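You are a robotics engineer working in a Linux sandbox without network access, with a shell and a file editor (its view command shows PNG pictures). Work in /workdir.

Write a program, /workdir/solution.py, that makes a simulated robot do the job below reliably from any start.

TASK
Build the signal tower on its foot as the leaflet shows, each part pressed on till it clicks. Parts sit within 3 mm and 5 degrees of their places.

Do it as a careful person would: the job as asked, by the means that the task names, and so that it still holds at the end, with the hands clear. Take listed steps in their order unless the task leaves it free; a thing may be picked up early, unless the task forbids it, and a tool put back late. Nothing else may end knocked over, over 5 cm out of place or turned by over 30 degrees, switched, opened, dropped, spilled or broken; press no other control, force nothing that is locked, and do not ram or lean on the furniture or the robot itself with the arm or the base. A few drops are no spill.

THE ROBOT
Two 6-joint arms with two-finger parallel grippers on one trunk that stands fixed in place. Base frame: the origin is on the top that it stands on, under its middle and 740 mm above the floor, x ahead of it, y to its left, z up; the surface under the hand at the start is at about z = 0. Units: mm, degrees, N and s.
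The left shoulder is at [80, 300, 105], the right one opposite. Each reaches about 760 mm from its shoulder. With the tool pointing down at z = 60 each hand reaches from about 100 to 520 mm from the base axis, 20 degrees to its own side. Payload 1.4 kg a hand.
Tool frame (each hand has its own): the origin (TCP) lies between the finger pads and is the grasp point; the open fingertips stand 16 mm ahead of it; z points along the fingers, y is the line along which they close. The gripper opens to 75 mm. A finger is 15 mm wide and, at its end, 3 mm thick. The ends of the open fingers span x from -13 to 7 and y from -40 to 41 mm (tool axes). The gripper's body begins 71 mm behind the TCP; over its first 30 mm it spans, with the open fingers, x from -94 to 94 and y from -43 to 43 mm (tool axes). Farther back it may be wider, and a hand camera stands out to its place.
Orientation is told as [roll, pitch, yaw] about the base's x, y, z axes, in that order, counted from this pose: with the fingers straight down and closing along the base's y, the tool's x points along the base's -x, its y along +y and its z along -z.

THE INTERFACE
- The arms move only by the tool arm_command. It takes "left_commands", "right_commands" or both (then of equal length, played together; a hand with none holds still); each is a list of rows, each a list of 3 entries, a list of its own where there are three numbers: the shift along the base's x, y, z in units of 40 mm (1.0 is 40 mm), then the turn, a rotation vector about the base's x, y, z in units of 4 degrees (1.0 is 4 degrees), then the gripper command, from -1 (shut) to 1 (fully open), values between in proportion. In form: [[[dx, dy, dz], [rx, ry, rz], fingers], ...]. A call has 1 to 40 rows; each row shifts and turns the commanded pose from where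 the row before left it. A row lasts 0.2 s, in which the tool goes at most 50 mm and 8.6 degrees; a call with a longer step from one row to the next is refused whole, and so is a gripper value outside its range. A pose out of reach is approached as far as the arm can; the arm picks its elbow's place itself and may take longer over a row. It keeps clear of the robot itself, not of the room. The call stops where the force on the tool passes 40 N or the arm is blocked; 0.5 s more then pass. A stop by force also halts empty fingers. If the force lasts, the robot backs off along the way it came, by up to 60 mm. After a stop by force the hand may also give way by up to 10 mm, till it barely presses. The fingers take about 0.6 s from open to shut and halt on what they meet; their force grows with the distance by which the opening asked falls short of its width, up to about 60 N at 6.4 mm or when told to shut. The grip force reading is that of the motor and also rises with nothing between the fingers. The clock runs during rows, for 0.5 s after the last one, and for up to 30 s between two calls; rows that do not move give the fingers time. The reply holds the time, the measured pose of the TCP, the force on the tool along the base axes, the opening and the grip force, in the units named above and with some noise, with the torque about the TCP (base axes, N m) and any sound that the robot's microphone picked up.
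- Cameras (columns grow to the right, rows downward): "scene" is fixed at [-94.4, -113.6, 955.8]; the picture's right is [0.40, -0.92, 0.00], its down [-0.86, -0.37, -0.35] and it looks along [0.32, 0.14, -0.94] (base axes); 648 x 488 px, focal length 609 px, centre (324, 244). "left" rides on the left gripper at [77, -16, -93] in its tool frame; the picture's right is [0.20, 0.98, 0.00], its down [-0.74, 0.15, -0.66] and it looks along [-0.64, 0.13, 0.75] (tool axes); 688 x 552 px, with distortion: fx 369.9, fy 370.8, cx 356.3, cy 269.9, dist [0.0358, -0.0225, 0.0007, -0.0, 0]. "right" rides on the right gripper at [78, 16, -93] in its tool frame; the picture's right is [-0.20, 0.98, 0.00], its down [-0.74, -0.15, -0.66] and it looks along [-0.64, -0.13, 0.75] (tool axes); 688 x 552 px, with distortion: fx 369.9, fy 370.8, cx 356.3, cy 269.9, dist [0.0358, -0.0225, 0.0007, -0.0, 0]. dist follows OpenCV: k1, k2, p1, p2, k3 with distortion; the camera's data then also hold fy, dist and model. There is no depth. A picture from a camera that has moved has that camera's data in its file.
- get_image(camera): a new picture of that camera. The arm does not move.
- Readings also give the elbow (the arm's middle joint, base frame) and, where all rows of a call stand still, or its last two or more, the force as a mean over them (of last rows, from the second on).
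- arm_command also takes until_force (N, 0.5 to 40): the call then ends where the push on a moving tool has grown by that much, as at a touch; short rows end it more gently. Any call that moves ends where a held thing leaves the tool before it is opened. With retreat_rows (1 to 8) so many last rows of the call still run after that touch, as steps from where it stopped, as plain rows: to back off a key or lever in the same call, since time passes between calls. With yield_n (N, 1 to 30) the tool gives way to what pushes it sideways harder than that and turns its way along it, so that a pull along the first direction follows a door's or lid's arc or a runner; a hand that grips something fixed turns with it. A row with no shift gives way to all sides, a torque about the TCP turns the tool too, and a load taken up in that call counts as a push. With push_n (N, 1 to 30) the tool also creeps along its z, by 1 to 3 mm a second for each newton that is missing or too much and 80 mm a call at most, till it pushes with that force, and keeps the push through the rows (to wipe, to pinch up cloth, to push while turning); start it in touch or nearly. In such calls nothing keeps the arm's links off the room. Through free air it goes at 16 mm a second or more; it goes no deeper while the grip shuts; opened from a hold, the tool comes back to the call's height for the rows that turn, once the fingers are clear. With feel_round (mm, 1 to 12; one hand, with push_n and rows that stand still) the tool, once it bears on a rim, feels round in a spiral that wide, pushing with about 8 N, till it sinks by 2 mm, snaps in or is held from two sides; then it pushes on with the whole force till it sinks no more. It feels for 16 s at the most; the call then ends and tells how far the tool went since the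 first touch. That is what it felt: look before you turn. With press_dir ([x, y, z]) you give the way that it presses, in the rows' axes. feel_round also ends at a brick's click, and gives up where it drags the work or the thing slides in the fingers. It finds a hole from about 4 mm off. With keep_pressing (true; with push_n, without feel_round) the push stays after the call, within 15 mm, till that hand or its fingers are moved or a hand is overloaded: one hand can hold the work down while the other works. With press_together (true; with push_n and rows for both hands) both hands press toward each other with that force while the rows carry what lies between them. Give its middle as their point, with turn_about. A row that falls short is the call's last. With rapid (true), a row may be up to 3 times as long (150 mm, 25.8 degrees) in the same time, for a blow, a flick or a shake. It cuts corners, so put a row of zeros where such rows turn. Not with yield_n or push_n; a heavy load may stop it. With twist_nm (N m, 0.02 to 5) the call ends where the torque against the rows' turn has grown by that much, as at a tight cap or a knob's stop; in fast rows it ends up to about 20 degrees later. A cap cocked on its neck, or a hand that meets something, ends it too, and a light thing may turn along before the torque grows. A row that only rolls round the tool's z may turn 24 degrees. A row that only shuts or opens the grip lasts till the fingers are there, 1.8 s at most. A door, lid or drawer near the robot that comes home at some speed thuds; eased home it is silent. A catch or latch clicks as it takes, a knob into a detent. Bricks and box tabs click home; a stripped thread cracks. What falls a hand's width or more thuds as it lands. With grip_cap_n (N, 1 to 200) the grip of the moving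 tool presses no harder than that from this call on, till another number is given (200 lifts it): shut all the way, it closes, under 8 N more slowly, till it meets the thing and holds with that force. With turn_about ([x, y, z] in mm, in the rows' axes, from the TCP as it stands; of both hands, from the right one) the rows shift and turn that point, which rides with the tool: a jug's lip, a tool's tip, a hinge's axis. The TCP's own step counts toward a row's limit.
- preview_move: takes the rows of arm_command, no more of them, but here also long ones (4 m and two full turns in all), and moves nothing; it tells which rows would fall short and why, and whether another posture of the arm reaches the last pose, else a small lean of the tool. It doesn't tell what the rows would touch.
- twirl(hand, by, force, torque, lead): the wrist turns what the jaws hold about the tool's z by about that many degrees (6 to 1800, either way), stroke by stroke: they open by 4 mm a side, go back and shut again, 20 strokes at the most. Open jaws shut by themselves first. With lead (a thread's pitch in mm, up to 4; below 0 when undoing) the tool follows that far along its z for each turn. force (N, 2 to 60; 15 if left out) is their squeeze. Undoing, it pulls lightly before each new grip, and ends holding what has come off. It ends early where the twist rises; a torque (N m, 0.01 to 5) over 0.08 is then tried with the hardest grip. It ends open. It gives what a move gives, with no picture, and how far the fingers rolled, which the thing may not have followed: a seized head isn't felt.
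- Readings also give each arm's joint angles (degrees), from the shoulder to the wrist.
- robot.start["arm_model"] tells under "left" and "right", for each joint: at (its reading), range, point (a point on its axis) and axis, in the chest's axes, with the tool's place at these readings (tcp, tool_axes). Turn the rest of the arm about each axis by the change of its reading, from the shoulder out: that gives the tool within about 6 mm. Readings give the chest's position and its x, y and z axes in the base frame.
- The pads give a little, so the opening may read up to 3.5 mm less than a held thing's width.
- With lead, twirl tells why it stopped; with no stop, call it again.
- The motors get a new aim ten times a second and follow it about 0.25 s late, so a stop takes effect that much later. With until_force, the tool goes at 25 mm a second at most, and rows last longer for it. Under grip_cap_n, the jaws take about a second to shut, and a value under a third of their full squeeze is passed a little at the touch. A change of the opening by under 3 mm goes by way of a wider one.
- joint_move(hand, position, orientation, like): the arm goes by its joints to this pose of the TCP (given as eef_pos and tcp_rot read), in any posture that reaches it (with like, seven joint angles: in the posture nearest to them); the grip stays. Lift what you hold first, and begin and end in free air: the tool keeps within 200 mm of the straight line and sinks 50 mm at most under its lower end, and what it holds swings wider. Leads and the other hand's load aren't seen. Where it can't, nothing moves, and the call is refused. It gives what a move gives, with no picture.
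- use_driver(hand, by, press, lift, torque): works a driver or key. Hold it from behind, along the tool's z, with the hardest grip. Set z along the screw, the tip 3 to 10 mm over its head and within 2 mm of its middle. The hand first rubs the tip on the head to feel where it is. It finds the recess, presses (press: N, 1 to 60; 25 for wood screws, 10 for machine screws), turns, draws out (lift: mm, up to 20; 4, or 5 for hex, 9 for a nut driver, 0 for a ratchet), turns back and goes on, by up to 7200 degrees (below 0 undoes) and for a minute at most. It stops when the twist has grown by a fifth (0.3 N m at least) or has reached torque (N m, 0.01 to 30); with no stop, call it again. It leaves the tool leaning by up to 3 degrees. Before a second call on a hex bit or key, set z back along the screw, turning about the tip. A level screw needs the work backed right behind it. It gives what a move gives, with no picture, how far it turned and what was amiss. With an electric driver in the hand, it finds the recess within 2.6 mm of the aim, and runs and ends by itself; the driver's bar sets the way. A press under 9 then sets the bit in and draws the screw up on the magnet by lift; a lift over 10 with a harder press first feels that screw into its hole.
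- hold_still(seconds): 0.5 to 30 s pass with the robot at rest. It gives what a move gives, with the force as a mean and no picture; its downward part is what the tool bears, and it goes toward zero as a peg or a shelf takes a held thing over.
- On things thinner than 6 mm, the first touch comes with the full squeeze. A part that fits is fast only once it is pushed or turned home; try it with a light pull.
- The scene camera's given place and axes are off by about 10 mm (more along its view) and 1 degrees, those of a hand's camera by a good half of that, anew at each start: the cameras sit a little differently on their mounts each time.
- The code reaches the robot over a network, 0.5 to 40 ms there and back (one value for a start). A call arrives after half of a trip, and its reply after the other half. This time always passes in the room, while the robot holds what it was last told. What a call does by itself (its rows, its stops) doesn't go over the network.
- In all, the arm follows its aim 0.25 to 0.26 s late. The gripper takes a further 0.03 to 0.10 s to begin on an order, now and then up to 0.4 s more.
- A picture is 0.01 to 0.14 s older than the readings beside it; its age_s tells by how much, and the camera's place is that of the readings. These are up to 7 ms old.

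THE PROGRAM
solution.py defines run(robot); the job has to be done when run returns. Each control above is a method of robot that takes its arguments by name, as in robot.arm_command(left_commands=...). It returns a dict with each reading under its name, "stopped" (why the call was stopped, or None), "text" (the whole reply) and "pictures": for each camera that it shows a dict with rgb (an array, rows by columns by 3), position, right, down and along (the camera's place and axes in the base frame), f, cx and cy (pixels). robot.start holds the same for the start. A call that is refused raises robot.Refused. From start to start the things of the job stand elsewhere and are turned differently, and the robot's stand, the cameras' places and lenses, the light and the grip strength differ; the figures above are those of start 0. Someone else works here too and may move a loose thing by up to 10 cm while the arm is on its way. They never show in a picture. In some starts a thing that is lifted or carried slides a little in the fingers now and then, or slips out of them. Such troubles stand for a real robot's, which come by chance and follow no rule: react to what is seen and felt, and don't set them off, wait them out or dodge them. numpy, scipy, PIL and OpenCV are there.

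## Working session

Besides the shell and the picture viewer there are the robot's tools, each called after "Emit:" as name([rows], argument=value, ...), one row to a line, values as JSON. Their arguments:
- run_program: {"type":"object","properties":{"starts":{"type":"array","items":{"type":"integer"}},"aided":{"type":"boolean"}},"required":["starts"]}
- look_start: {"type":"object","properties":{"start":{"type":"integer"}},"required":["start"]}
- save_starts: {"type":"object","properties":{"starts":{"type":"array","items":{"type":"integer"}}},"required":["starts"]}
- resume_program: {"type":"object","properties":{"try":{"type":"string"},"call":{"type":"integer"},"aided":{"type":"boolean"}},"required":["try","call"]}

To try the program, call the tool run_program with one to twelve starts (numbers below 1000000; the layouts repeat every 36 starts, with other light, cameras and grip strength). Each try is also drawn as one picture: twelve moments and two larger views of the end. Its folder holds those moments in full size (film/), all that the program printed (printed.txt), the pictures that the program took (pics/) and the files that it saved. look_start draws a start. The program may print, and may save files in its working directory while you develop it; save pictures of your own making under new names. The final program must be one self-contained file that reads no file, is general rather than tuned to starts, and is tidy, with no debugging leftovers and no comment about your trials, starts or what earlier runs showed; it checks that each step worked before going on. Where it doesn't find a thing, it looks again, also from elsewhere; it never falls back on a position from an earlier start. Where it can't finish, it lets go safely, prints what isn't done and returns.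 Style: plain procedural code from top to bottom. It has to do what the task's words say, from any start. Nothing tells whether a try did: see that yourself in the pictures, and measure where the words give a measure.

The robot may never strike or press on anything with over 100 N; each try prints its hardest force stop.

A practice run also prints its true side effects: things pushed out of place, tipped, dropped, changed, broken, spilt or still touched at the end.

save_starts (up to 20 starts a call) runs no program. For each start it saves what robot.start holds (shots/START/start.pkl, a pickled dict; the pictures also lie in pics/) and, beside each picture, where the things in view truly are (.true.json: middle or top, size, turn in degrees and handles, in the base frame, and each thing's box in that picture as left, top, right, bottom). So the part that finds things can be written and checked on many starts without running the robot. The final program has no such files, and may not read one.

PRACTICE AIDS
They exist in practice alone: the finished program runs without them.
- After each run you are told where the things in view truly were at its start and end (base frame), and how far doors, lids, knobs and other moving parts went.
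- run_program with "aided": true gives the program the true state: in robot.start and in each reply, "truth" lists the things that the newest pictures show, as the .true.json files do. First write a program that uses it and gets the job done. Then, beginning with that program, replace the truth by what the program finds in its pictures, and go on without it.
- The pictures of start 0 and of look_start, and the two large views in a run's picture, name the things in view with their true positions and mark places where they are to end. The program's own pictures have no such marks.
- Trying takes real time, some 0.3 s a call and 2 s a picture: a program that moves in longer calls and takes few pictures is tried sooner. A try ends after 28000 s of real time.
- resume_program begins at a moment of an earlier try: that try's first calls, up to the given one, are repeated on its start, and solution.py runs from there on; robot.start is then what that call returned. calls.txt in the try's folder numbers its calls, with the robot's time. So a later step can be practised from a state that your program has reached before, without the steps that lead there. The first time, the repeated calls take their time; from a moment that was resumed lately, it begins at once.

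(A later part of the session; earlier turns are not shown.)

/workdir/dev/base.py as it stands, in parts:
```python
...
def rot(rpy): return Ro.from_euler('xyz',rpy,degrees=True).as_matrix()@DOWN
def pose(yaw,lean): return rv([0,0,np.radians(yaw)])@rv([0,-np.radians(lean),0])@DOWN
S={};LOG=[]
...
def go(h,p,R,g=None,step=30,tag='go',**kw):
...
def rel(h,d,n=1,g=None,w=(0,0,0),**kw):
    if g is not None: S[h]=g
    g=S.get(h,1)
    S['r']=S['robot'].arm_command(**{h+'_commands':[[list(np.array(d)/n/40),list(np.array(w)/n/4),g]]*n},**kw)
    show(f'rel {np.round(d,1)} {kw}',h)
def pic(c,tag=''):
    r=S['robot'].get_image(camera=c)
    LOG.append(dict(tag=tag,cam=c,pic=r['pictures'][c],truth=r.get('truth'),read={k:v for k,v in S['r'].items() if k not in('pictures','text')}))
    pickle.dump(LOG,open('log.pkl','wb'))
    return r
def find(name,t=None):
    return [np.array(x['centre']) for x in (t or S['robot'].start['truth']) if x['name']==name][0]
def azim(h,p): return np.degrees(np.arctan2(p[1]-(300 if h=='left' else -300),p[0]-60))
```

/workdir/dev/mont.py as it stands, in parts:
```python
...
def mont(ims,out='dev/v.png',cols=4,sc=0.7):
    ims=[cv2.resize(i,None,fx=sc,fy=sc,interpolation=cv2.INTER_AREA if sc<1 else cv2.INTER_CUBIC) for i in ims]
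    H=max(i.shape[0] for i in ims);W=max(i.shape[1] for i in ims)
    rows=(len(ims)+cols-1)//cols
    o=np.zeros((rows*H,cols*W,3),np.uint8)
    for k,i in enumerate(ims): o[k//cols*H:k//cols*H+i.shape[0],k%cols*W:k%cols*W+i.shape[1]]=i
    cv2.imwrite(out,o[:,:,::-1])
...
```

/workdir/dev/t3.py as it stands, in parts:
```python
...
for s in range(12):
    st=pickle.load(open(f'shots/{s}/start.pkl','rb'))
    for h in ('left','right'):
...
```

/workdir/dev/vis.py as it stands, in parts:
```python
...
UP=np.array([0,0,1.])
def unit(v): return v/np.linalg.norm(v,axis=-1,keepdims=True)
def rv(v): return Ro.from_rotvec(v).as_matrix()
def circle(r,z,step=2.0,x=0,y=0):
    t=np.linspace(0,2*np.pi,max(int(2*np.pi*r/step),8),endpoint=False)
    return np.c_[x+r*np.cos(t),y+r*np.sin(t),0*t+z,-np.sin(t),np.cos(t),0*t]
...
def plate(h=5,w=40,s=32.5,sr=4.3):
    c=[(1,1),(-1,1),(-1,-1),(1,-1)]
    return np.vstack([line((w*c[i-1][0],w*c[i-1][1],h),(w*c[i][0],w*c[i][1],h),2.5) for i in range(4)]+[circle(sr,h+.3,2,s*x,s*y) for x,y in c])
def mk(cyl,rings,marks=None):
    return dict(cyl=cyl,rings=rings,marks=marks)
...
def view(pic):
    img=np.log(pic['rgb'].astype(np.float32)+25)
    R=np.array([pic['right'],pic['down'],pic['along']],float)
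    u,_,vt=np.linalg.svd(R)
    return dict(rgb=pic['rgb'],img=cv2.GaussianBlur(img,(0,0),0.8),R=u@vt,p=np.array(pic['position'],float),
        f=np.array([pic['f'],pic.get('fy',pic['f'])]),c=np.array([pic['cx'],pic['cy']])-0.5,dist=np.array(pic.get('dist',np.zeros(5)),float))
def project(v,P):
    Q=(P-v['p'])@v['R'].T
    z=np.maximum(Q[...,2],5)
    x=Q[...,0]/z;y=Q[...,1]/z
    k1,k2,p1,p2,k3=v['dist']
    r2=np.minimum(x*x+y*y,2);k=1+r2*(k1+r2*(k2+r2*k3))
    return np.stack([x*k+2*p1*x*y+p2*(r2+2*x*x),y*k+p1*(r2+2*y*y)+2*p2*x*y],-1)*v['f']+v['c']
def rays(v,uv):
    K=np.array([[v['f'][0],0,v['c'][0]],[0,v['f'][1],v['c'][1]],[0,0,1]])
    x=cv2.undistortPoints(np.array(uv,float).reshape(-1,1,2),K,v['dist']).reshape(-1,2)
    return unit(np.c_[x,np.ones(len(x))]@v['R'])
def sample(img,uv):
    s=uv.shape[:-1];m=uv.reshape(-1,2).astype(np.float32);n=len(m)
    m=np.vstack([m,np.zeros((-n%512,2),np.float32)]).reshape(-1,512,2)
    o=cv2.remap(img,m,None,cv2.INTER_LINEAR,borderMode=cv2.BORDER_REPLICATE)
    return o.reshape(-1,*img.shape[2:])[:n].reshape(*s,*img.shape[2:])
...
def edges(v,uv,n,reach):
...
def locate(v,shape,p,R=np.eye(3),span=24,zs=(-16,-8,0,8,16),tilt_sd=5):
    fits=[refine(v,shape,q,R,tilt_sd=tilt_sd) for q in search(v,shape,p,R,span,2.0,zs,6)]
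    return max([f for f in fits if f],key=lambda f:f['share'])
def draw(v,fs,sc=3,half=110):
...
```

View /workdir/dev/v.png

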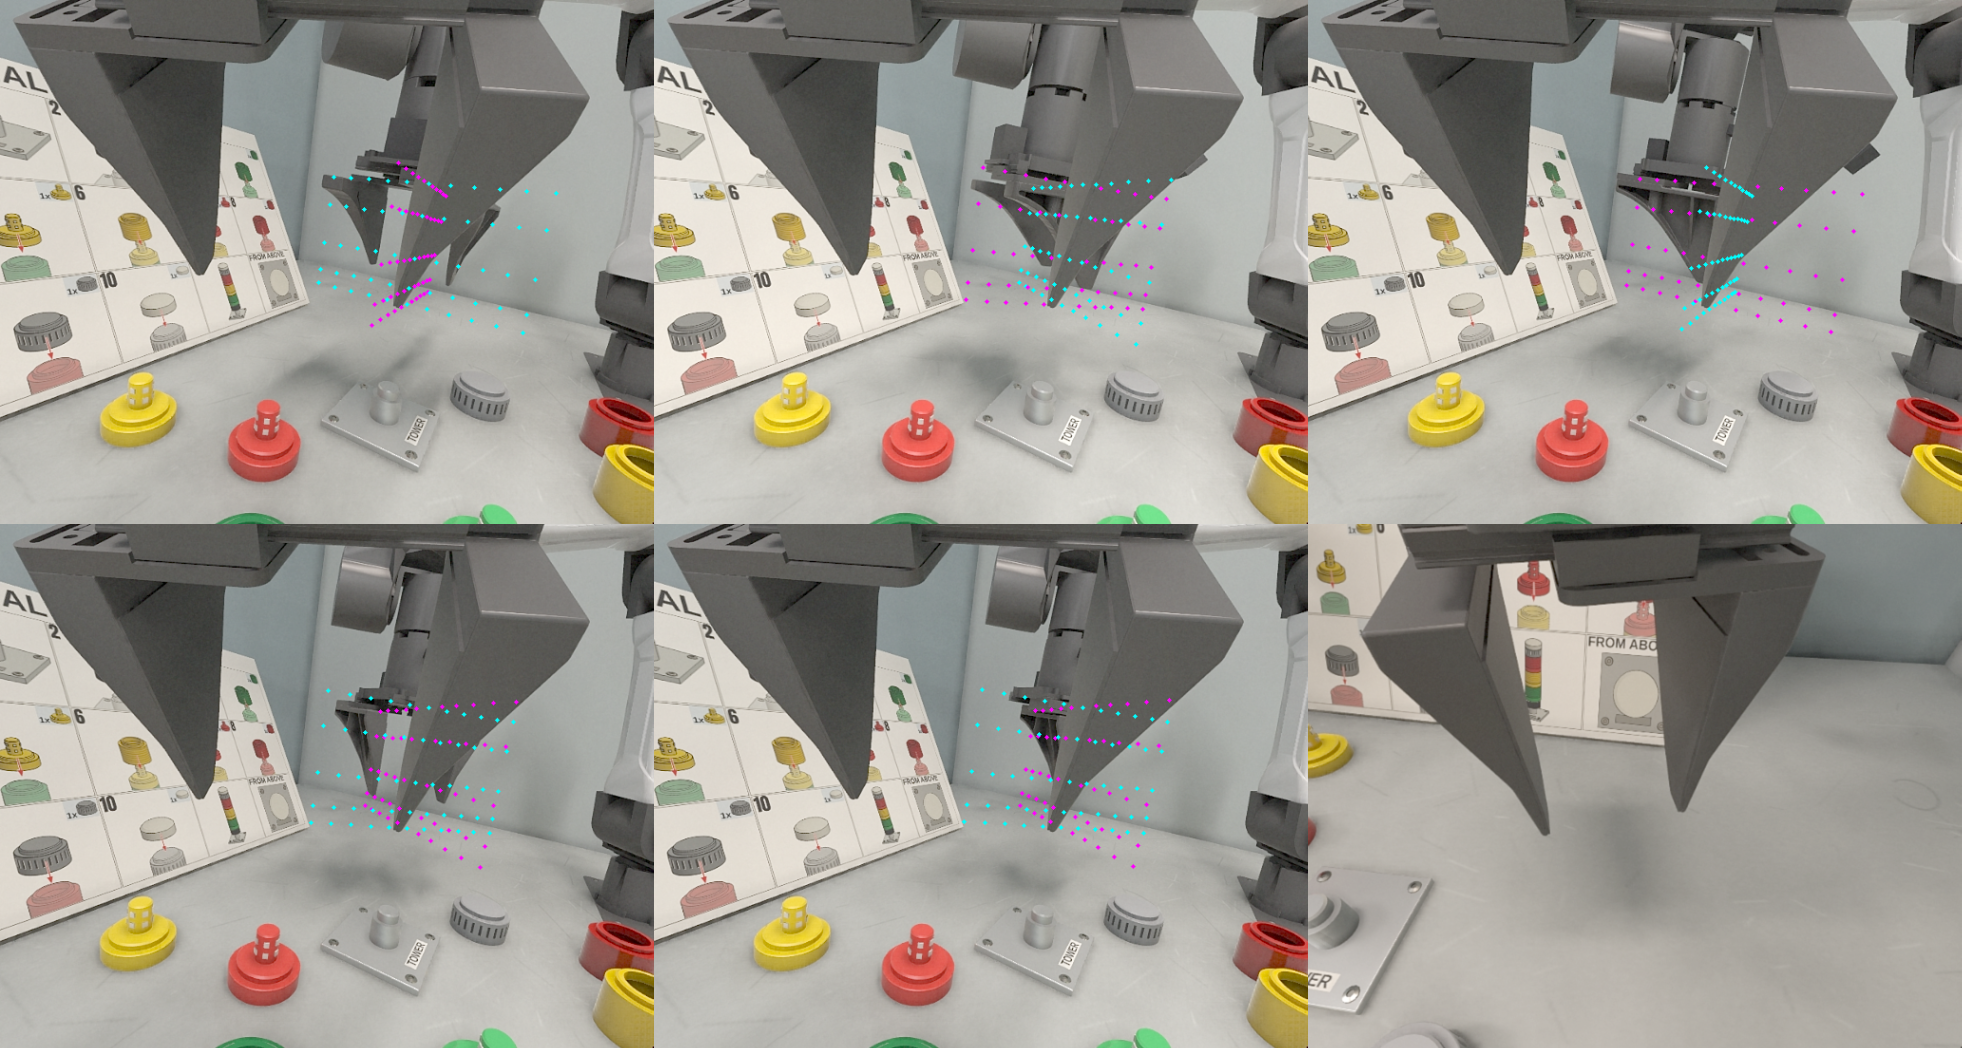

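```bash
cd /workdir; python3 - <<'E'
import sys;sys.path.insert(0,'dev')
from vis import *;from kin import rot;import pickle
L=pickle.load(open('runs/005_start1/log.pkl','rb'))
for l in L[::3]:
    h=l['cam'];v=view(l['pic']);r=l['read'];R=rot(r[h+'_tcp_rot']);p=np.array(r[h+'_eef_pos'])
    print(h,((v['p']-p)@R).round(1),(v['R']@R)[2].round(3))
E
cat dev/base.py - > solution.py <<'E'
def run(robot):
    S['robot']=robot;S['r']=robot.start
    h='right'
    go(h,[300,-200,130],pose(20,0))
    go('left',[330,280,170],pose(-20,30))
    go('left',[330,120,290],pose(-65,50))
    for yaw in (100,50,5,-45,-75):
        go(h,[330,-90,110],pose(yaw,0));pic('left',f'yaw{yaw}')
    go(h,[330,-90,110],pose(5,0),0.33);pic('left',f'yaw{yaw}')
E
```

```text
right [ 77.2  16.8 -93.3] [-0.644 -0.132  0.753]
right [ 77.4  16.7 -93.1] [-0.644 -0.133  0.753]
right [ 77.7  16.9 -93.4] [-0.644 -0.133  0.753]
right [ 77.3  16.6 -93.3] [-0.644 -0.133  0.753]
right [ 77.2  16.6 -93. ] [-0.645 -0.134  0.753]
right [ 77.1  16.8 -93.3] [-0.644 -0.135  0.753]
right [ 77.2  16.5 -93.3] [-0.644 -0.134  0.754]
right [ 77.9  16.8 -93.5] [-0.644 -0.132  0.753]
left [ 78.3 -15.5 -94.8] [-0.644  0.134  0.753]
left [ 78.6 -15.9 -94.6] [-0.643  0.134  0.754]
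left [ 78.3 -16.2 -94.8] [-0.644  0.136  0.752]
left [ 77.7 -16.4 -94.2] [-0.645  0.133  0.753]
```

Emit:
run_program(starts=[16])

```text
start 16: the program ran to its end; ended at 21 s after 15 calls; force stops 0; side effects: none; picture: runs/007_start16/film.png
truly, at the start (base frame, mm): black terminal base middle [138.0, 214.0, 15.0], turned 32.0 degrees; green lamp unit middle [194.0, 60.0, 19.0], turned -32.0 degrees; green lens middle [282.0, 147.0, 19.0], turned 156.0 degrees; yellow lamp unit middle [428.0, 94.0, 19.0], turned 167.0 degrees; yellow lens middle [106.0, -53.0, 19.0], turned 20.0 degrees; red lamp unit middle [336.0, 62.0, 19.0], turned 62.0 degrees; red lens middle [106.0, -130.0, 19.0], turned -100.0 degrees; grey buzzer middle [214.0, -118.0, 14.0], turned -83.0 degrees; white top cap middle [447.0, 236.0, 9.0], turned -124.0 degrees; orange finger pin middle [320.0, 405.0, 24.0], turned -90.0 degrees; orange finger pin middle [320.0, 445.0, 24.0], turned -90.0 degrees; orange finger pin middle [320.0, 525.0, 24.0], turned -90.0 degrees; brass air fitting middle [225.0, 462.0, 20.0], turned -90.0 degrees; brass air fitting middle [225.0, 508.0, 20.0], turned -90.0 degrees; leaflet middle [588.0, -40.0, 133.0], turned -92.0 degrees; leaflet middle [549.0, 670.0, 133.0], turned -90.0 degrees
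truly, at the end (base frame, mm): black terminal base middle [138.0, 214.0, 15.0], turned 32.0 degrees; green lamp unit middle [194.0, 60.0, 19.0], turned -32.0 degrees; green lens middle [282.0, 147.0, 19.0], turned 156.0 degrees; yellow lamp unit middle [428.0, 94.0, 19.0], turned 167.0 degrees; yellow lens middle [106.0, -53.0, 19.0], turned 20.0 degrees; red lamp unit middle [336.0, 62.0, 19.0], turned 62.0 degrees; red lens middle [106.0, -130.0, 19.0], turned -100.0 degrees; grey buzzer middle [214.0, -118.0, 14.0], turned -83.0 degrees; white top cap middle [447.0, 236.0, 9.0], turned -124.0 degrees; leaflet middle [588.0, -40.0, 133.0], turned -92.0 degrees
go [ 300 -200  130] 1.6 [301.7, -200.7, 129.7] [0.1, 0.1, 20.2] F [3.3, 1.7, 1.2] gap 75.0 0.1 
go [330 280 170] 3.3 [328.7, 280.2, 170.2] [-0.1, -29.7, -19.4] F [1.2, -0.2, 1.5] gap 75.0 0.0 
go [330 120 290] 5.6 [330.8, 119.5, 290.0] [1.0, -50.3, -65.9] F [-2.0, 1.1, -3.2] gap 75.0 0.0 
go [330 -90 110] 8.9 [328.4, -90.6, 111.1] [0.0, -0.4, 99.5] F [-1.4, -1.4, 0.2] gap 75.0 0.0 
go [330 -90 110] 11.2 [330.8, -88.6, 109.8] [0.1, 0.1, 50.8] F [1.4, 1.5, -0.3] gap 75.0 0.1 
go [330 -90 110] 13.4 [331.0, -89.9, 109.6] [-0.1, 0.3, 5.1] F [3.2, 2.0, 0.7] gap 75.0 0.0 
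go [330 -90 110] 15.7 [329.0, -89.2, 109.3] [0.0, -0.1, -45.0] F [3.9, 2.1, 1.3] gap 75.0 0.0 
go [330 -90 110] 17.7 [329.9, -91.0, 110.0] [-0.3, -0.3, -75.2] F [3.3, 1.2, 1.3] gap 75.0 0.1 
go [330 -90 110] 21.0 [331.0, -89.5, 111.0] [0.0, -0.1, 4.2] F [-0.4, -0.4, 1.2] gap 49.9 0.0
```

```bash
cd /workdir; cat > dev/t4.py <<'E'
import sys;sys.path.insert(0,'dev')
from vis import *;from kin import rot;from mont import mont;import pickle
L=pickle.load(open('runs/007_start16/log.pkl','rb'))
ims=[]
for i in range(6):
    v=view(L[i]['pic']);r=L[i]['read'];R=rot(r['right_tcp_rot']);p=np.array(r['right_eef_pos'])
    im=(255*(v['rgb']/255.)**0.55).astype(np.uint8)
    for z in (16,-30,-71,-120):
        for x in range(-100,101,20):
            u=project(v,np.array([x,0,z])@R.T+p);cv2.circle(im,tuple(u.round().astype(int)),1,(255,0,255),-1)
            u=project(v,np.array([0,x,z])@R.T+p);cv2.circle(im,tuple(u.round().astype(int)),1,(0,255,255),-1)
    ims.append(im[::-1,::-1][130:500,150:520])
mont(ims,cols=3,sc=1.5)
E
python3 dev/t4.py
```

```text
(no output)
```

View /workdir/dev/v.png

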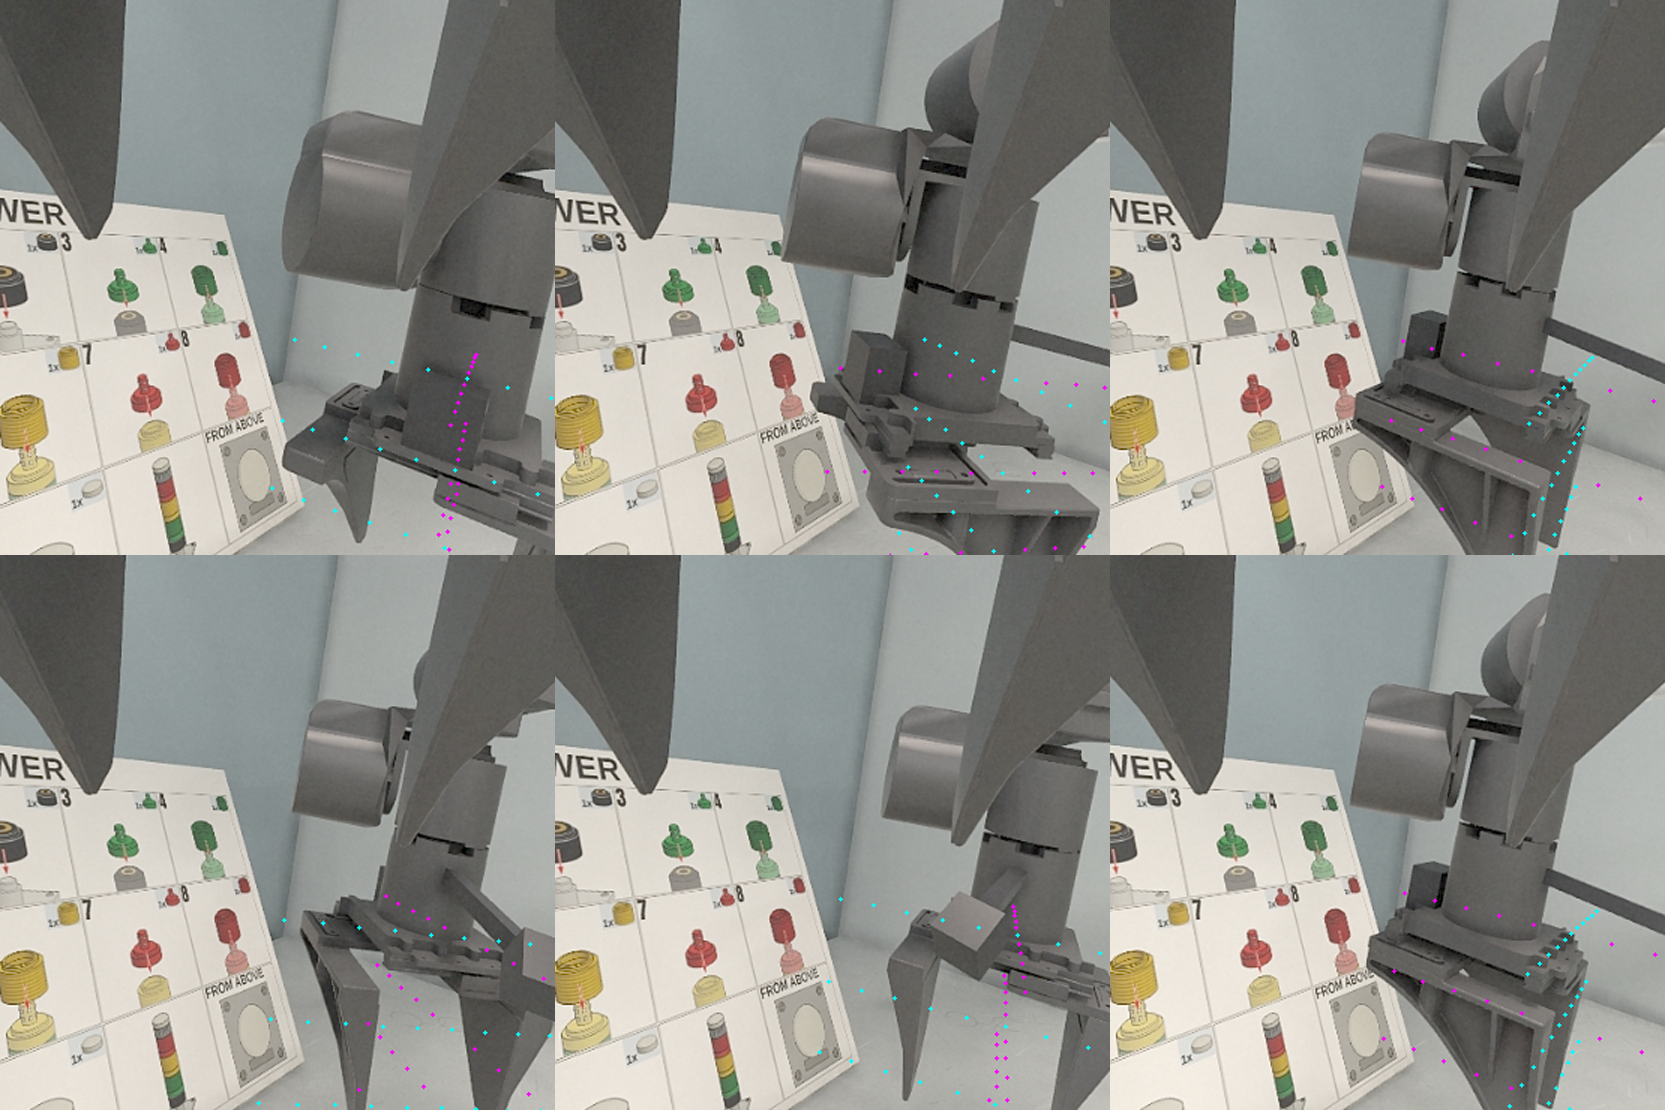

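```bash
cd /workdir; cat > dev/t5.py <<'E'
import sys;sys.path.insert(0,'dev')
from vis import *;from kin import rot;from mont import mont;import pickle
L=pickle.load(open('runs/006_start16/log.pkl','rb'))
ims=[]
for i in (0,3,5):
    im=(255*(L[i]['pic']['rgb']/255.)**0.55).astype(np.uint8)
    ims.append(im[170:530,80:680])
st=pickle.load(open('shots/16/start.pkl','rb'));ims.append((255*(st['pictures']['left']['rgb']/255.)**0.55).astype(np.uint8)[170:530,40:640])
mont(ims,cols=2,sc=1.5)
E
python3 dev/t5.py
```

```text
(no output)
```

View /workdir/dev/v.png

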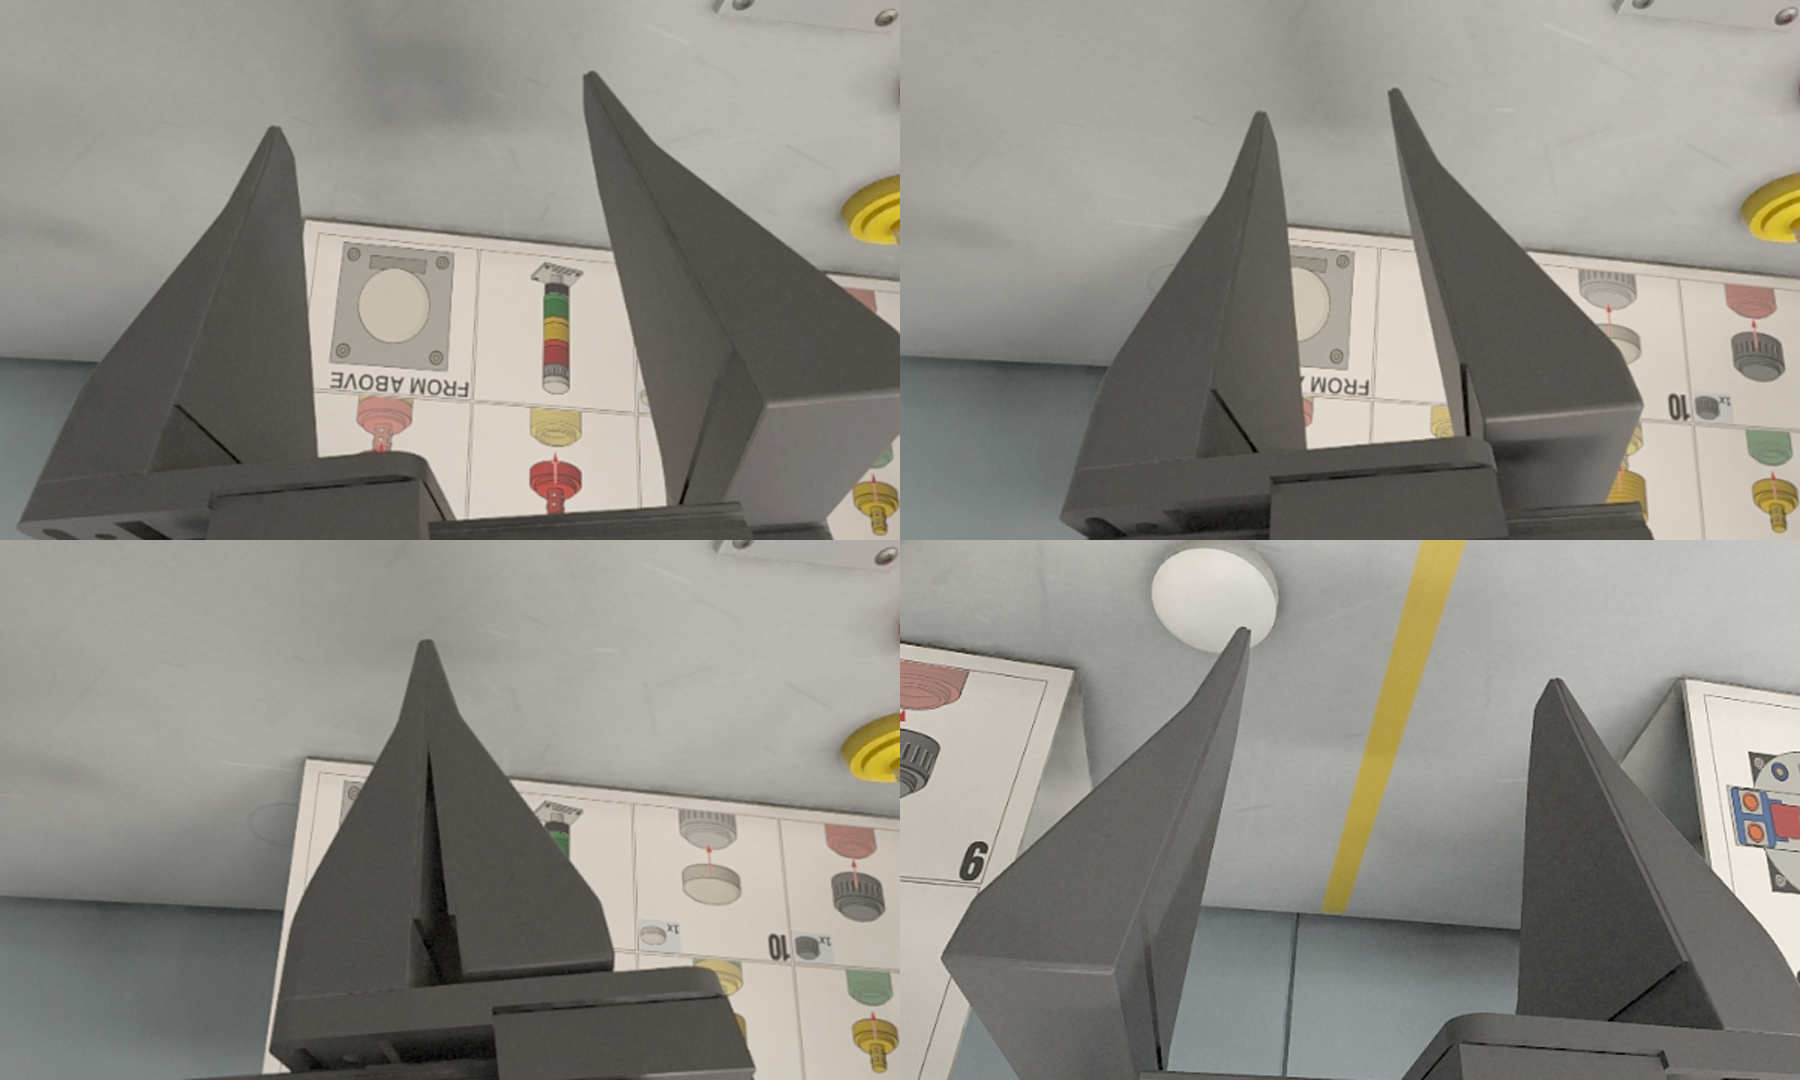

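```bash
cd /workdir; cat > dev/fing.py <<'E'
import sys;sys.path.insert(0,'dev')
from vis import *;from kin import rot;from mont import mont;import pickle
from scipy.optimize import least_squares
def toolview(pic,r,h):
    v=view(pic);R=rot(r[h+'_tcp_rot']);p=np.array(r[h+'_eef_pos'])
    v['p']=(v['p']-p)@R;v['R']=v['R']@R;v['gap']=r[h+'_finger_gap'];return v
def moved(v,x):
    return dict(v,p=v['p']+x[:3],R=v['R']@rv(np.radians(x[3:])).T)
L=pickle.load(open('runs/006_start16/log.pkl','rb'))
G=[toolview(l['pic'],l['read'],'right') for l in L[:6]]
px=lambda x,y:np.array([x/1.5+80-.17,y/1.5+170-.17])
obs=[(0,-1,0,px(271,128)),(0,-1,1,px(222,210)),(0,-1,2,px(85,385)),(0,1,0,px(595,72)),(0,1,1,px(657,148)),
(5,-1,0,px(420,101)),(5,-1,1,px(399,180)),(5,-1,2,px(296,372)),(5,1,0,px(432,101)),(5,1,1,px(461,178)),(5,1,2,px(601,362)),
(0,-1,3,px(279,128)),(0,-1,4,px(294,158)),(0,1,3,px(584,76)),(0,1,4,px(585,110)),(3,-1,4,px(1277-900,143))]
def res(x):
    V=x[6:].reshape(-1,3);o=[]
    for i,s,k,u in obs: o+=list(project(moved(G[i],x[:6]),(V[k]+[0,G[i]['gap']/2,0])*[1,s,1])-u)
    return np.r_[o,x[:3]/4,x[3:6]/.6,(V[0,2]-16)*3,V[3,1]*3,V[4,1]*3]
r=least_squares(res,np.r_[np.zeros(6),[2,2,16],[6,8,-10],[6,25,-50],[0,0,16],[-8,0,8]]);print(r.x.round(1),np.abs(r.fun).max())
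v=moved(G[0],r.x[:6])
for s,pts in ((-1,[(294,158),(304,260),(309,330),(316,440)]),(1,[(585,110),(600,190),(630,310),(660,460)])):
    d=rays(v,[px(*p) for p in pts]);print((v['p']+d*((s*37.5-v['p'][1])/d[:,1])[:,None]).round(1))
E
python3 dev/fing.py
```

```text
[  0.   -3.1   3.5   0.9   0.1  -0.5   1.3   1.3  16.    0.8   6.4 -10.
  -8.   25.3 -44.1  -0.1  -0.4  17.6 -10.7  -0.1  18. ] 8.117595794954298
[[-11.4 -37.5  17.7]
 [-29.5 -37.5  -1.4]
 [-40.4 -37.5 -14.7]
 [-56.  -37.5 -34.5]]
[[-12.3  37.5  21.6]
 [-23.7  37.5   4.9]
 [-32.3  37.5 -22.2]
 [-47.6  37.5 -45.8]]
```

```bash
cd /workdir; cat > dev/fing2.py <<'E'
import sys;sys.path.insert(0,'dev')
from vis import *;from kin import rot;from mont import mont;import pickle
def toolview(pic,r,h):
    v=view(pic);R=rot(r[h+'_tcp_rot']);p=np.array(r[h+'_eef_pos'])
    v['p']=(v['p']-p)@R;v['R']=v['R']@R;v['gap']=r[h+'_finger_gap'];v['side']=1 if h=='right' else -1;return v
def moved(v,x): return dict(v,p=v['p']+x[:3],R=v['R']@rv(np.radians(x[3:])).T)
V=np.array([[-3,20,-35],[1,6.4,-10],[1.3,1.6,16],[0,-.2,16.8], [-11,0,17.5],[-29,0,-1],[-45,0,-20], [-11,0,19],[-22,0,2],[-32,0,-22]],float)
SEG=[(0,1,1,14),(1,2,1,12),(2,3,1,3),(0,1,-1,14),(1,2,-1,12),(2,3,-1,3),(3,4,-1,5),(4,5,-1,10),(5,6,-1,8),(3,7,1,4),(7,8,1,10),(8,9,1,10)]
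def pts(V,v):
    P=[];T=[]
    for a,b,s,n in SEG:
        m=np.array([1,s*v['side'],1]);t=(np.arange(n)+.5)/n
        P.append((V[a]+np.outer(t,V[b]-V[a])+[0,v['gap']/2,0])*m);T.append(np.tile(unit(V[b]-V[a])*m*(-m[1]),(n,1)))
    return np.vstack(P),np.vstack(T)
def meas(V,v,x):
    P,T=pts(V,v);w=moved(v,x);uv=project(w,P);t=unit(project(w,P+.2*T)-uv);return P,uv,np.c_[t[:,1],-t[:,0]]
def init(v):
    P,uv,n=meas(V,v,np.zeros(6));r=np.arange(-45,46,2.)
    D=np.array([(a,b) for a in r for b in r]);g=v['img'].mean(2)
    c=sample(g,uv+D[:,None]+3*n)-sample(g,uv+D[:,None]-3*n)
    s=np.clip(c,-.3,.3).mean(1);d=D[np.abs(s).argmax()]
    return np.r_[-(d[0]*v['R'][0]+d[1]*v['R'][1])*125/370,0,0,0],s[np.abs(s).argmax()]
L=pickle.load(open('runs/006_start16/log.pkl','rb'))
groups=[[toolview(l['pic'],l['read'],'right') for l in L[:4]]]
for s in range(36):
    st=pickle.load(open(f'shots/{s}/start.pkl','rb'))
    groups+=[[toolview(st['pictures'][h],st,h)] for h in ('left','right')]
I=[init(g[0]) for g in groups];X=[i[0] for i in I];print(np.round([i[1] for i in I],2))
V0=V.copy();pr=1/np.array([3.5,3.5,3.5,.7,.7,.7])**2
for reach in (10,10,8,6,6,4,4,3,3,2,2,2,1.5,1.5):
    N=V.size;H=np.eye(N)/10**2;b=(V0-V).ravel()/10**2;keep=[];rs=[]
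    for g,x in zip(groups,X):
        A=[];B=[];e=[];W=[]
        for v in g:
            P,uv,n=meas(V,v,x);off,s=edges(v,uv,n,reach)
            A.append(np.array([((project(moved(v,x+.01*d),P)-uv)*n).sum(1)*100 for d in np.eye(6)]).T)
            B.append(np.array([((project(moved(v,x),pts(V+.01*d.reshape(-1,3),v)[0])-uv)*n).sum(1)*100 for d in np.eye(N)]).T)
            e.append(off);W.append(np.clip(s/.15,0,1)**2/(1+(off/(.4*reach))**2)*(3 if len(g)>1 else 1))
        A,B,e,W=np.vstack(A),np.vstack(B),np.concatenate(e),np.concatenate(W);rs.append(np.median(np.abs(e)))
        C=np.linalg.inv(A.T@(A*W[:,None])+np.diag(pr));K=A.T@(B*W[:,None]);a=A.T@(W*e)-pr*x
        H+=B.T@(B*W[:,None])-K.T@C@K;b+=B.T@(W*e)-K.T@C@a;keep.append((C,K,a))
    d=np.linalg.solve(H,b);V=V+d.reshape(-1,3)
    X=[x+C@(a-K@d) for x,(C,K,a) in zip(X,keep)]
    print(reach,np.mean(rs).round(2),np.max(rs).round(2))
X=np.array(X);print(V.round(1).tolist());print(X[1::2].mean(0).round(2),X[2::2].mean(0).round(2),X.std(0).round(2),np.abs(X).max(0).round(1),X[0].round(1),X[34].round(1))
pickle.dump(V,open('dev/V.pkl','wb'))
ims=[]
for g,x in list(zip(groups,X))[:5]+[(groups[0][3:],X[0])]:
    v=g[0];P,uv,n=meas(V,v,x);off,s=edges(v,uv,n,2);ims.append(draw(v,dict(uv=uv,res=off,g=s),1.5,210)[130:500])
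mont(ims,cols=3,sc=1)
E
python3 dev/fing2.py
```

```text
[0.3  0.24 0.18 0.22 0.15 0.14 0.27 0.22 0.14 0.17 0.23 0.21 0.19 0.15
 0.15 0.21 0.27 0.13 0.28 0.25 0.23 0.3  0.26 0.23 0.13 0.16 0.14 0.19
 0.17 0.2  0.14 0.15 0.2  0.22 0.29 0.24 0.23 0.16 0.16 0.13 0.15 0.2
 0.23 0.17 0.15 0.14 0.13 0.25 0.21 0.17 0.26 0.12 0.28 0.18 0.18 0.22
 0.21 0.18 0.3  0.21 0.22 0.27 0.17 0.15 0.15 0.26 0.17 0.17 0.2  0.18
 0.14 0.14 0.19]
10 1.98 4.85
10 0.6 2.39
8 0.32 1.59
6 0.27 1.06
6 0.23 0.99
4 0.22 0.92
4 0.21 0.98
3 0.2 0.99
3 0.2 0.97
2 0.2 0.94
2 0.2 0.9
2 0.2 0.88
1.5 0.2 0.99
1.5 0.19 1.02
[[4.9, 17.3, -36.1], [4.5, 7.3, -11.0], [4.2, 2.6, 16.8], [3.3, 0.1, 16.9], [-7.8, 0.6, 18.0], [-20.7, 0.7, 4.0], [-43.5, 2.2, -21.2], [-6.6, -0.1, 16.3], [-19.0, -0.1, 2.0], [-36.7, 1.1, -17.7]]
[ 0.29 -0.72 -1.11  0.08 -0.06  0.06] [-0.55  0.02  1.07 -0.01  0.05 -0.07] [4.   3.59 3.76 0.49 0.43 0.34] [10.5  9.4 10.4  2.   1.3  1.4] [ 5.3 -2.7  0.6 -0.1 -0.2  0.4] [ 5.3 -2.9  0.4 -0.1 -0.2  0.3]
```

View /workdir/dev/v.png

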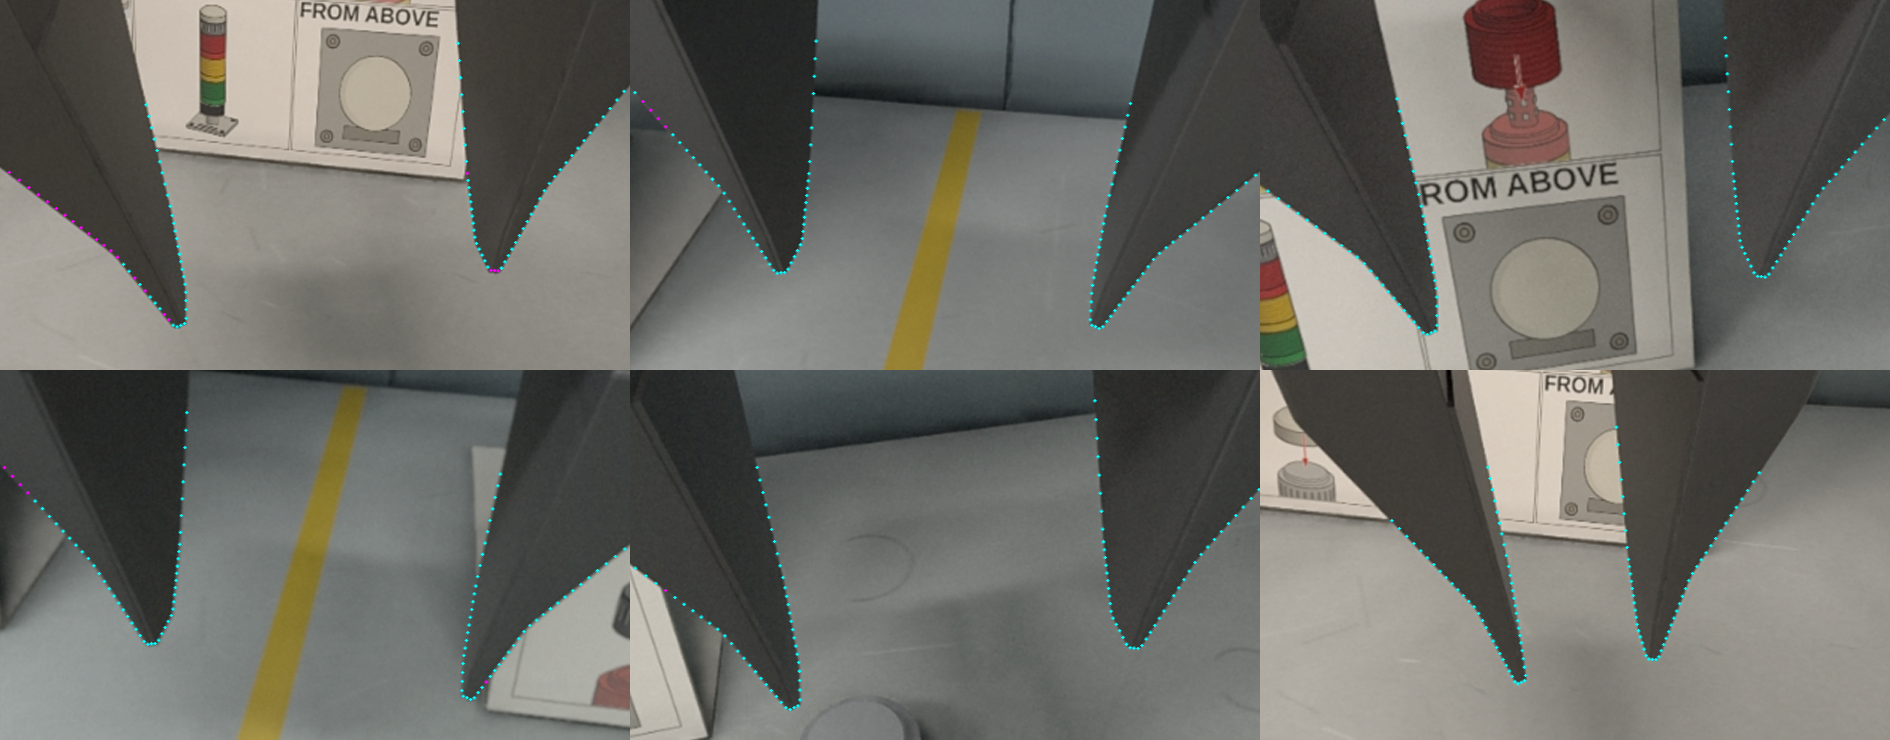

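```bash
cd /workdir; cat > dev/exp_common.py <<'E'
FINGER=np.array([[4.9,17.3,-36.1],[4.5,7.3,-11.0],[4.2,2.6,16.8],[3.3,0.1,16.9],[-7.8,0.6,18.0],[-20.7,0.7,4.0],[-43.5,2.2,-21.2],[-6.6,-0.1,16.3],[-19.0,-0.1,2.0],[-36.7,1.1,-17.7]])
SEG=[(0,1,1,14),(1,2,1,12),(2,3,1,3),(0,1,-1,14),(1,2,-1,12),(2,3,-1,3),(3,4,-1,5),(4,5,-1,10),(5,6,-1,8),(3,7,1,4),(7,8,1,10),(8,9,1,10)]
def calib(h,pic,r):
    v=view(pic);R=rot(r[h+'_tcp_rot']);p=np.array(r[h+'_eef_pos']);v['p']=(v['p']-p)@R;v['R']=v['R']@R
    side=1 if h=='right' else -1;P=[];T=[]
    for a,b,s,n in SEG:
        m=np.array([1,s*side,1]);t=(np.arange(n)+.5)/n
        P.append((FINGER[a]+np.outer(t,FINGER[b]-FINGER[a])+[0,r[h+'_finger_gap']/2,0])*m);T.append(np.tile(unit(FINGER[b]-FINGER[a])*m*(-m[1]),(n,1)))
    P=np.vstack(P);T=np.vstack(T)
    moved=lambda x:dict(v,p=v['p']+x[:3],R=v['R']@rv(np.radians(x[3:])).T)
    def meas(x):
        uv=project(moved(x),P);t=unit(project(moved(x),P+.2*T)-uv);return uv,np.c_[t[:,1],-t[:,0]]
    uv,n=meas(np.zeros(6));g=np.arange(-45,46,2.);D=np.array([(a,b) for a in g for b in g]);g=v['img'].mean(2)
    d=D[np.clip(sample(g,uv+D[:,None]+3*n)-sample(g,uv+D[:,None]-3*n),-.3,.3).mean(1).argmax()]
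    x=np.r_[-(d[0]*v['R'][0]+d[1]*v['R'][1])*125/370,0,0,0];pr=1/np.array([3.5,3.5,3.5,.5,.5,.5])**2
    for reach in (10,8,6,4,3,2,2,1.5):
        uv,n=meas(x);off,s=edges(v,uv,n,reach)
        A=np.array([((project(moved(x+.01*d),P)-uv)*n).sum(1)*100 for d in np.eye(6)]).T
        W=np.clip(s/.15,0,1)**2/(1+(off/(.4*reach))**2)
        x=x+np.linalg.solve(A.T@(A*W[:,None])+np.diag(pr),A.T@(W*off)-pr*x)
    print('calib',h,x.round(1),np.median(np.abs(off)).round(2))
    S['mount'+h]=(v['R']@x[:3],moved(x)['R']@v['R'].T)
def look(h,tag=''):
    v=view(pic(h,tag)['pictures'][h]);d,Q=S['mount'+h]
    v['p']=v['p']+d@v['R'];v['R']=Q@v['R'];LOG[-1]['pose']=(v['p'],v['R']);return v
def tcp(h): return np.array(S['r'][h+'_eef_pos']),rot(S['r'][h+'_tcp_rot'])
def between(a,b):
    c=np.cross(a,b);return rv(c/max(np.linalg.norm(c),1e-9)*np.arctan2(np.linalg.norm(c),a@b))
SHAPES={
 'base':mk([(25,0,24),(20,24,28.6)],[(25,0),(25,24),(20,24),(19.8,28.6),(13.4,29),(6.7,29)]),
 'lamp':mk([(25,0,12),(20,12,16.4),(8,17,38)],[(25,0),(25,11.7),(20,12),(20,16.2),(8,17),(8,37.5)]),
 'lens':mk([(25,0,32),(20,32,36.4)],[(25,0),(24.8,31.7),(20,32),(20,36),(15.7,37)]),
 'buzzer':mk([(25,0,22),(20,22,26.4)],[(25,0),(25,21.6),(20,22),(20,26)]),
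 'cap':mk([(25,0,12)],[(25,0),(25,12)]),
 'foot':mk([(12.3,5,25),(9,25,34.3)],[(12.5,5),(12.3,25),(9,25),(8.7,34.3)],plate()),
}
RISE=dict(foot=25,base=24,lamp=12,lens=32,buzzer=22,cap=17)
def stack(kinds):
    """tower model with its origin at the top seat"""
    top=sum(RISE[k] for k in kinds);z=-top;cyl=[];rings=[];marks=None
    for i,k in enumerate(kinds):
        s=SHAPES[k];last=i==len(kinds)-1
        if last or i>=len(kinds)-4:
            cyl+=[(r,a+z,b+z) for r,a,b in (s['cyl'] if last else s['cyl'][:1])]
            rings+=[(r,a+z) for r,a in (s['rings'] if last else s['rings'][:1])]
            if k=='foot': marks=s['marks']+[0,0,z,0,0,0]
        z+=RISE[k]
    return mk(cyl,rings,marks)
def shade(v,shape,f):
    P=np.vstack([circle(r+1,z)[:,:3] for r,a,b in shape['cyl'][:1] for z in (a-1,b)])@f['R'].T+f['p']
    m=np.zeros(v['img'].shape[:2],np.float32);cv2.fillConvexPoly(m,cv2.convexHull(project(v,P).astype(np.int32)),1);return dict(v,mask=m)
def save(im):
    S['n']=S.get('n',0)+1;cv2.imwrite(f"fit{S['n']:03d}.png",im[:,:,::-1])
def settle(h,p,R,tol=0.8,n=3):
    for i in range(n):
        if np.linalg.norm(tcp(h)[0]-p)<tol: break
        go(h,p,R,tag='  fix')
E
cat dev/base.py dev/vis.py dev/exp_common.py - > solution.py <<'E'
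def pick(h,name,k,lean):
    c=find(name)*[1,1,0];R=pose(azim(h,c),lean)
    go(h,c+[0,0,75],R,1)
    for z in (45,2.5):
        v=look(h,name);f=locate(v,SHAPES[k],c,tilt_sd=3);c=f['p'];p,Rt=tcp(h)
        print('seen',f['p'].round(1),np.degrees(f['a'][:2]).round(1),round(f['share'],2))
        tip=p+Rt@[-2,0,17];e=between(f['a'],UP)@(f['p']-tip)
        Rn=between(f['a'],UP).T@pose(azim(h,c),lean)
        hh=z if z>10 else dict(base=6,lamp=2.5,lens=8,buzzer=6,cap=2.5)[k]
        goal=tip+e+[0,0,hh]-Rn@[-2,0,17]
        go(h,goal,Rn,step=15);settle(h,goal,Rn,1.2,2)
    v=look(h,'low');p,Rt=tcp(h);f=locate(v,SHAPES[k],p+Rt@[-2,0,17]-[0,0,hh],f['R'],8,(-4,0,4))
    print('low',((f['p']-p)@Rt).round(1),(f['a']@Rt).round(3),round(f['share'],2))
    rel(h,[0,0,0],4,-1)
    rel(h,[0,0,70],4)
    v=look(h,'held');p2,R2=tcp(h);f=locate(v,SHAPES[k],p2+R2@((f['p']-p)@Rt),R2@Rt.T@f['R'],8,(-4,0,4))
    print('held',((f['p']-p2)@R2).round(1),(f['a']@R2).round(3),round(f['share'],2));save(draw(v,f,2,130))
    return (f['p']-p2)@R2,R2.T@f['R']
def place(h,k,kinds,seat,hp,hR,lean,push):
    tw=stack(kinds);TR=S.get('TR',np.eye(3));up=dict(foot=10,lamp=26).get(kinds[-1],5)
    R=pose(azim(h,seat),lean);p,_=tcp(h)
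    go(h,[p[0],p[1],max(p[2],seat[2]+up+45)],R);go(h,seat+[0,0,up+30]-R@hp,R)
    for gap in (12,4,4,None):
        v=look(h,'over');p,Rt=tcp(h)
        f=locate(v,SHAPES[k],p+Rt@hp,Rt@hR,4,(-2,0,2));hp,hR=(f['p']-p)@Rt,Rt.T@f['R']
        t=locate(shade(v,SHAPES[k],f),tw,seat,TR,*((24,(-16,-8,0,8,16)) if gap==12 else (6,(-3,0,3))));seat,TR=t['p'],t['R']
        save(draw(v,[f,t],1.6,200))
        print('held',hp.round(1),hR[:,2].round(3),round(f['share'],2),'tower',seat.round(1),np.degrees(t['a'][:2]).round(1),round(t['share'],2),'rel',((f['p']-seat)@TR).round(1),np.degrees((f['a']@TR)[:2]).round(1))
        if gap is None: break
        Rn=between(f['a'],t['a'])@Rt;e=between(t['a'],UP)@(seat-f['p'])
        goal=f['p']+e+[0,0,up+gap]-Rn@hp
        go(h,goal,Rn,step=10);settle(h,goal,Rn,0.8,2)
    z0=tcp(h)[0][2]-((f['p']-seat)@TR)[2];print('home z',z0)
    if up>10: rel(h,[0,0,-(up-5)],4)
    for pn in push:
        rel(h,[0,0,0],5,push_n=pn,feel_round=4,press_dir=[0,0,-1])
        if 'click' in S['r']['text'].split('chest axes')[-1] and 0: break
    v=look(h,'pressed');p,Rt=tcp(h);f=locate(v,SHAPES[k],p+Rt@hp,Rt@hR,4,(-2,0,2));save(draw(v,[f],1.6,200))
    print('held',((f['p']-p)@Rt).round(1),(f['a']@Rt).round(3))
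    rel(h,[0,0,0],4,1);rel(h,[0,0,50],4)
    t=pic(h,'done')['truth'];print([x for x in t if np.linalg.norm(np.array(x['centre'][:2])-seat[:2])<40])
    return seat+[0,0,RISE[k]]
def run(robot):
    S['robot']=robot;S['r']=robot.start;h='right'
    calib(h,robot.start['pictures'][h],robot.start)
    go(h,[330,-250,140],pose(10,20))
    seat=np.array([295,-85,25.]);kinds=['foot']
    go(h,seat+[0,0,70],pose(azim(h,seat),10));v=look(h,'foot');t=locate(v,stack(kinds),seat,span=36);seat=t['p'];S['TR']=t['R'];print(seat,t['share']);save(draw(v,[t],1.6,200))
    for name,k in (('black terminal base','base'),('green lamp unit','lamp'),('green lens','lens')):
        p,R=tcp(h);c=find(name);go(h,[c[0],c[1],140],pose(azim(h,c),20))
        hp,hR=pick(h,name,k,20)
        seat=place(h,k,kinds,seat,hp,hR,20,(10,20,30));kinds.append(k)
E
```

```text
(no output)
```

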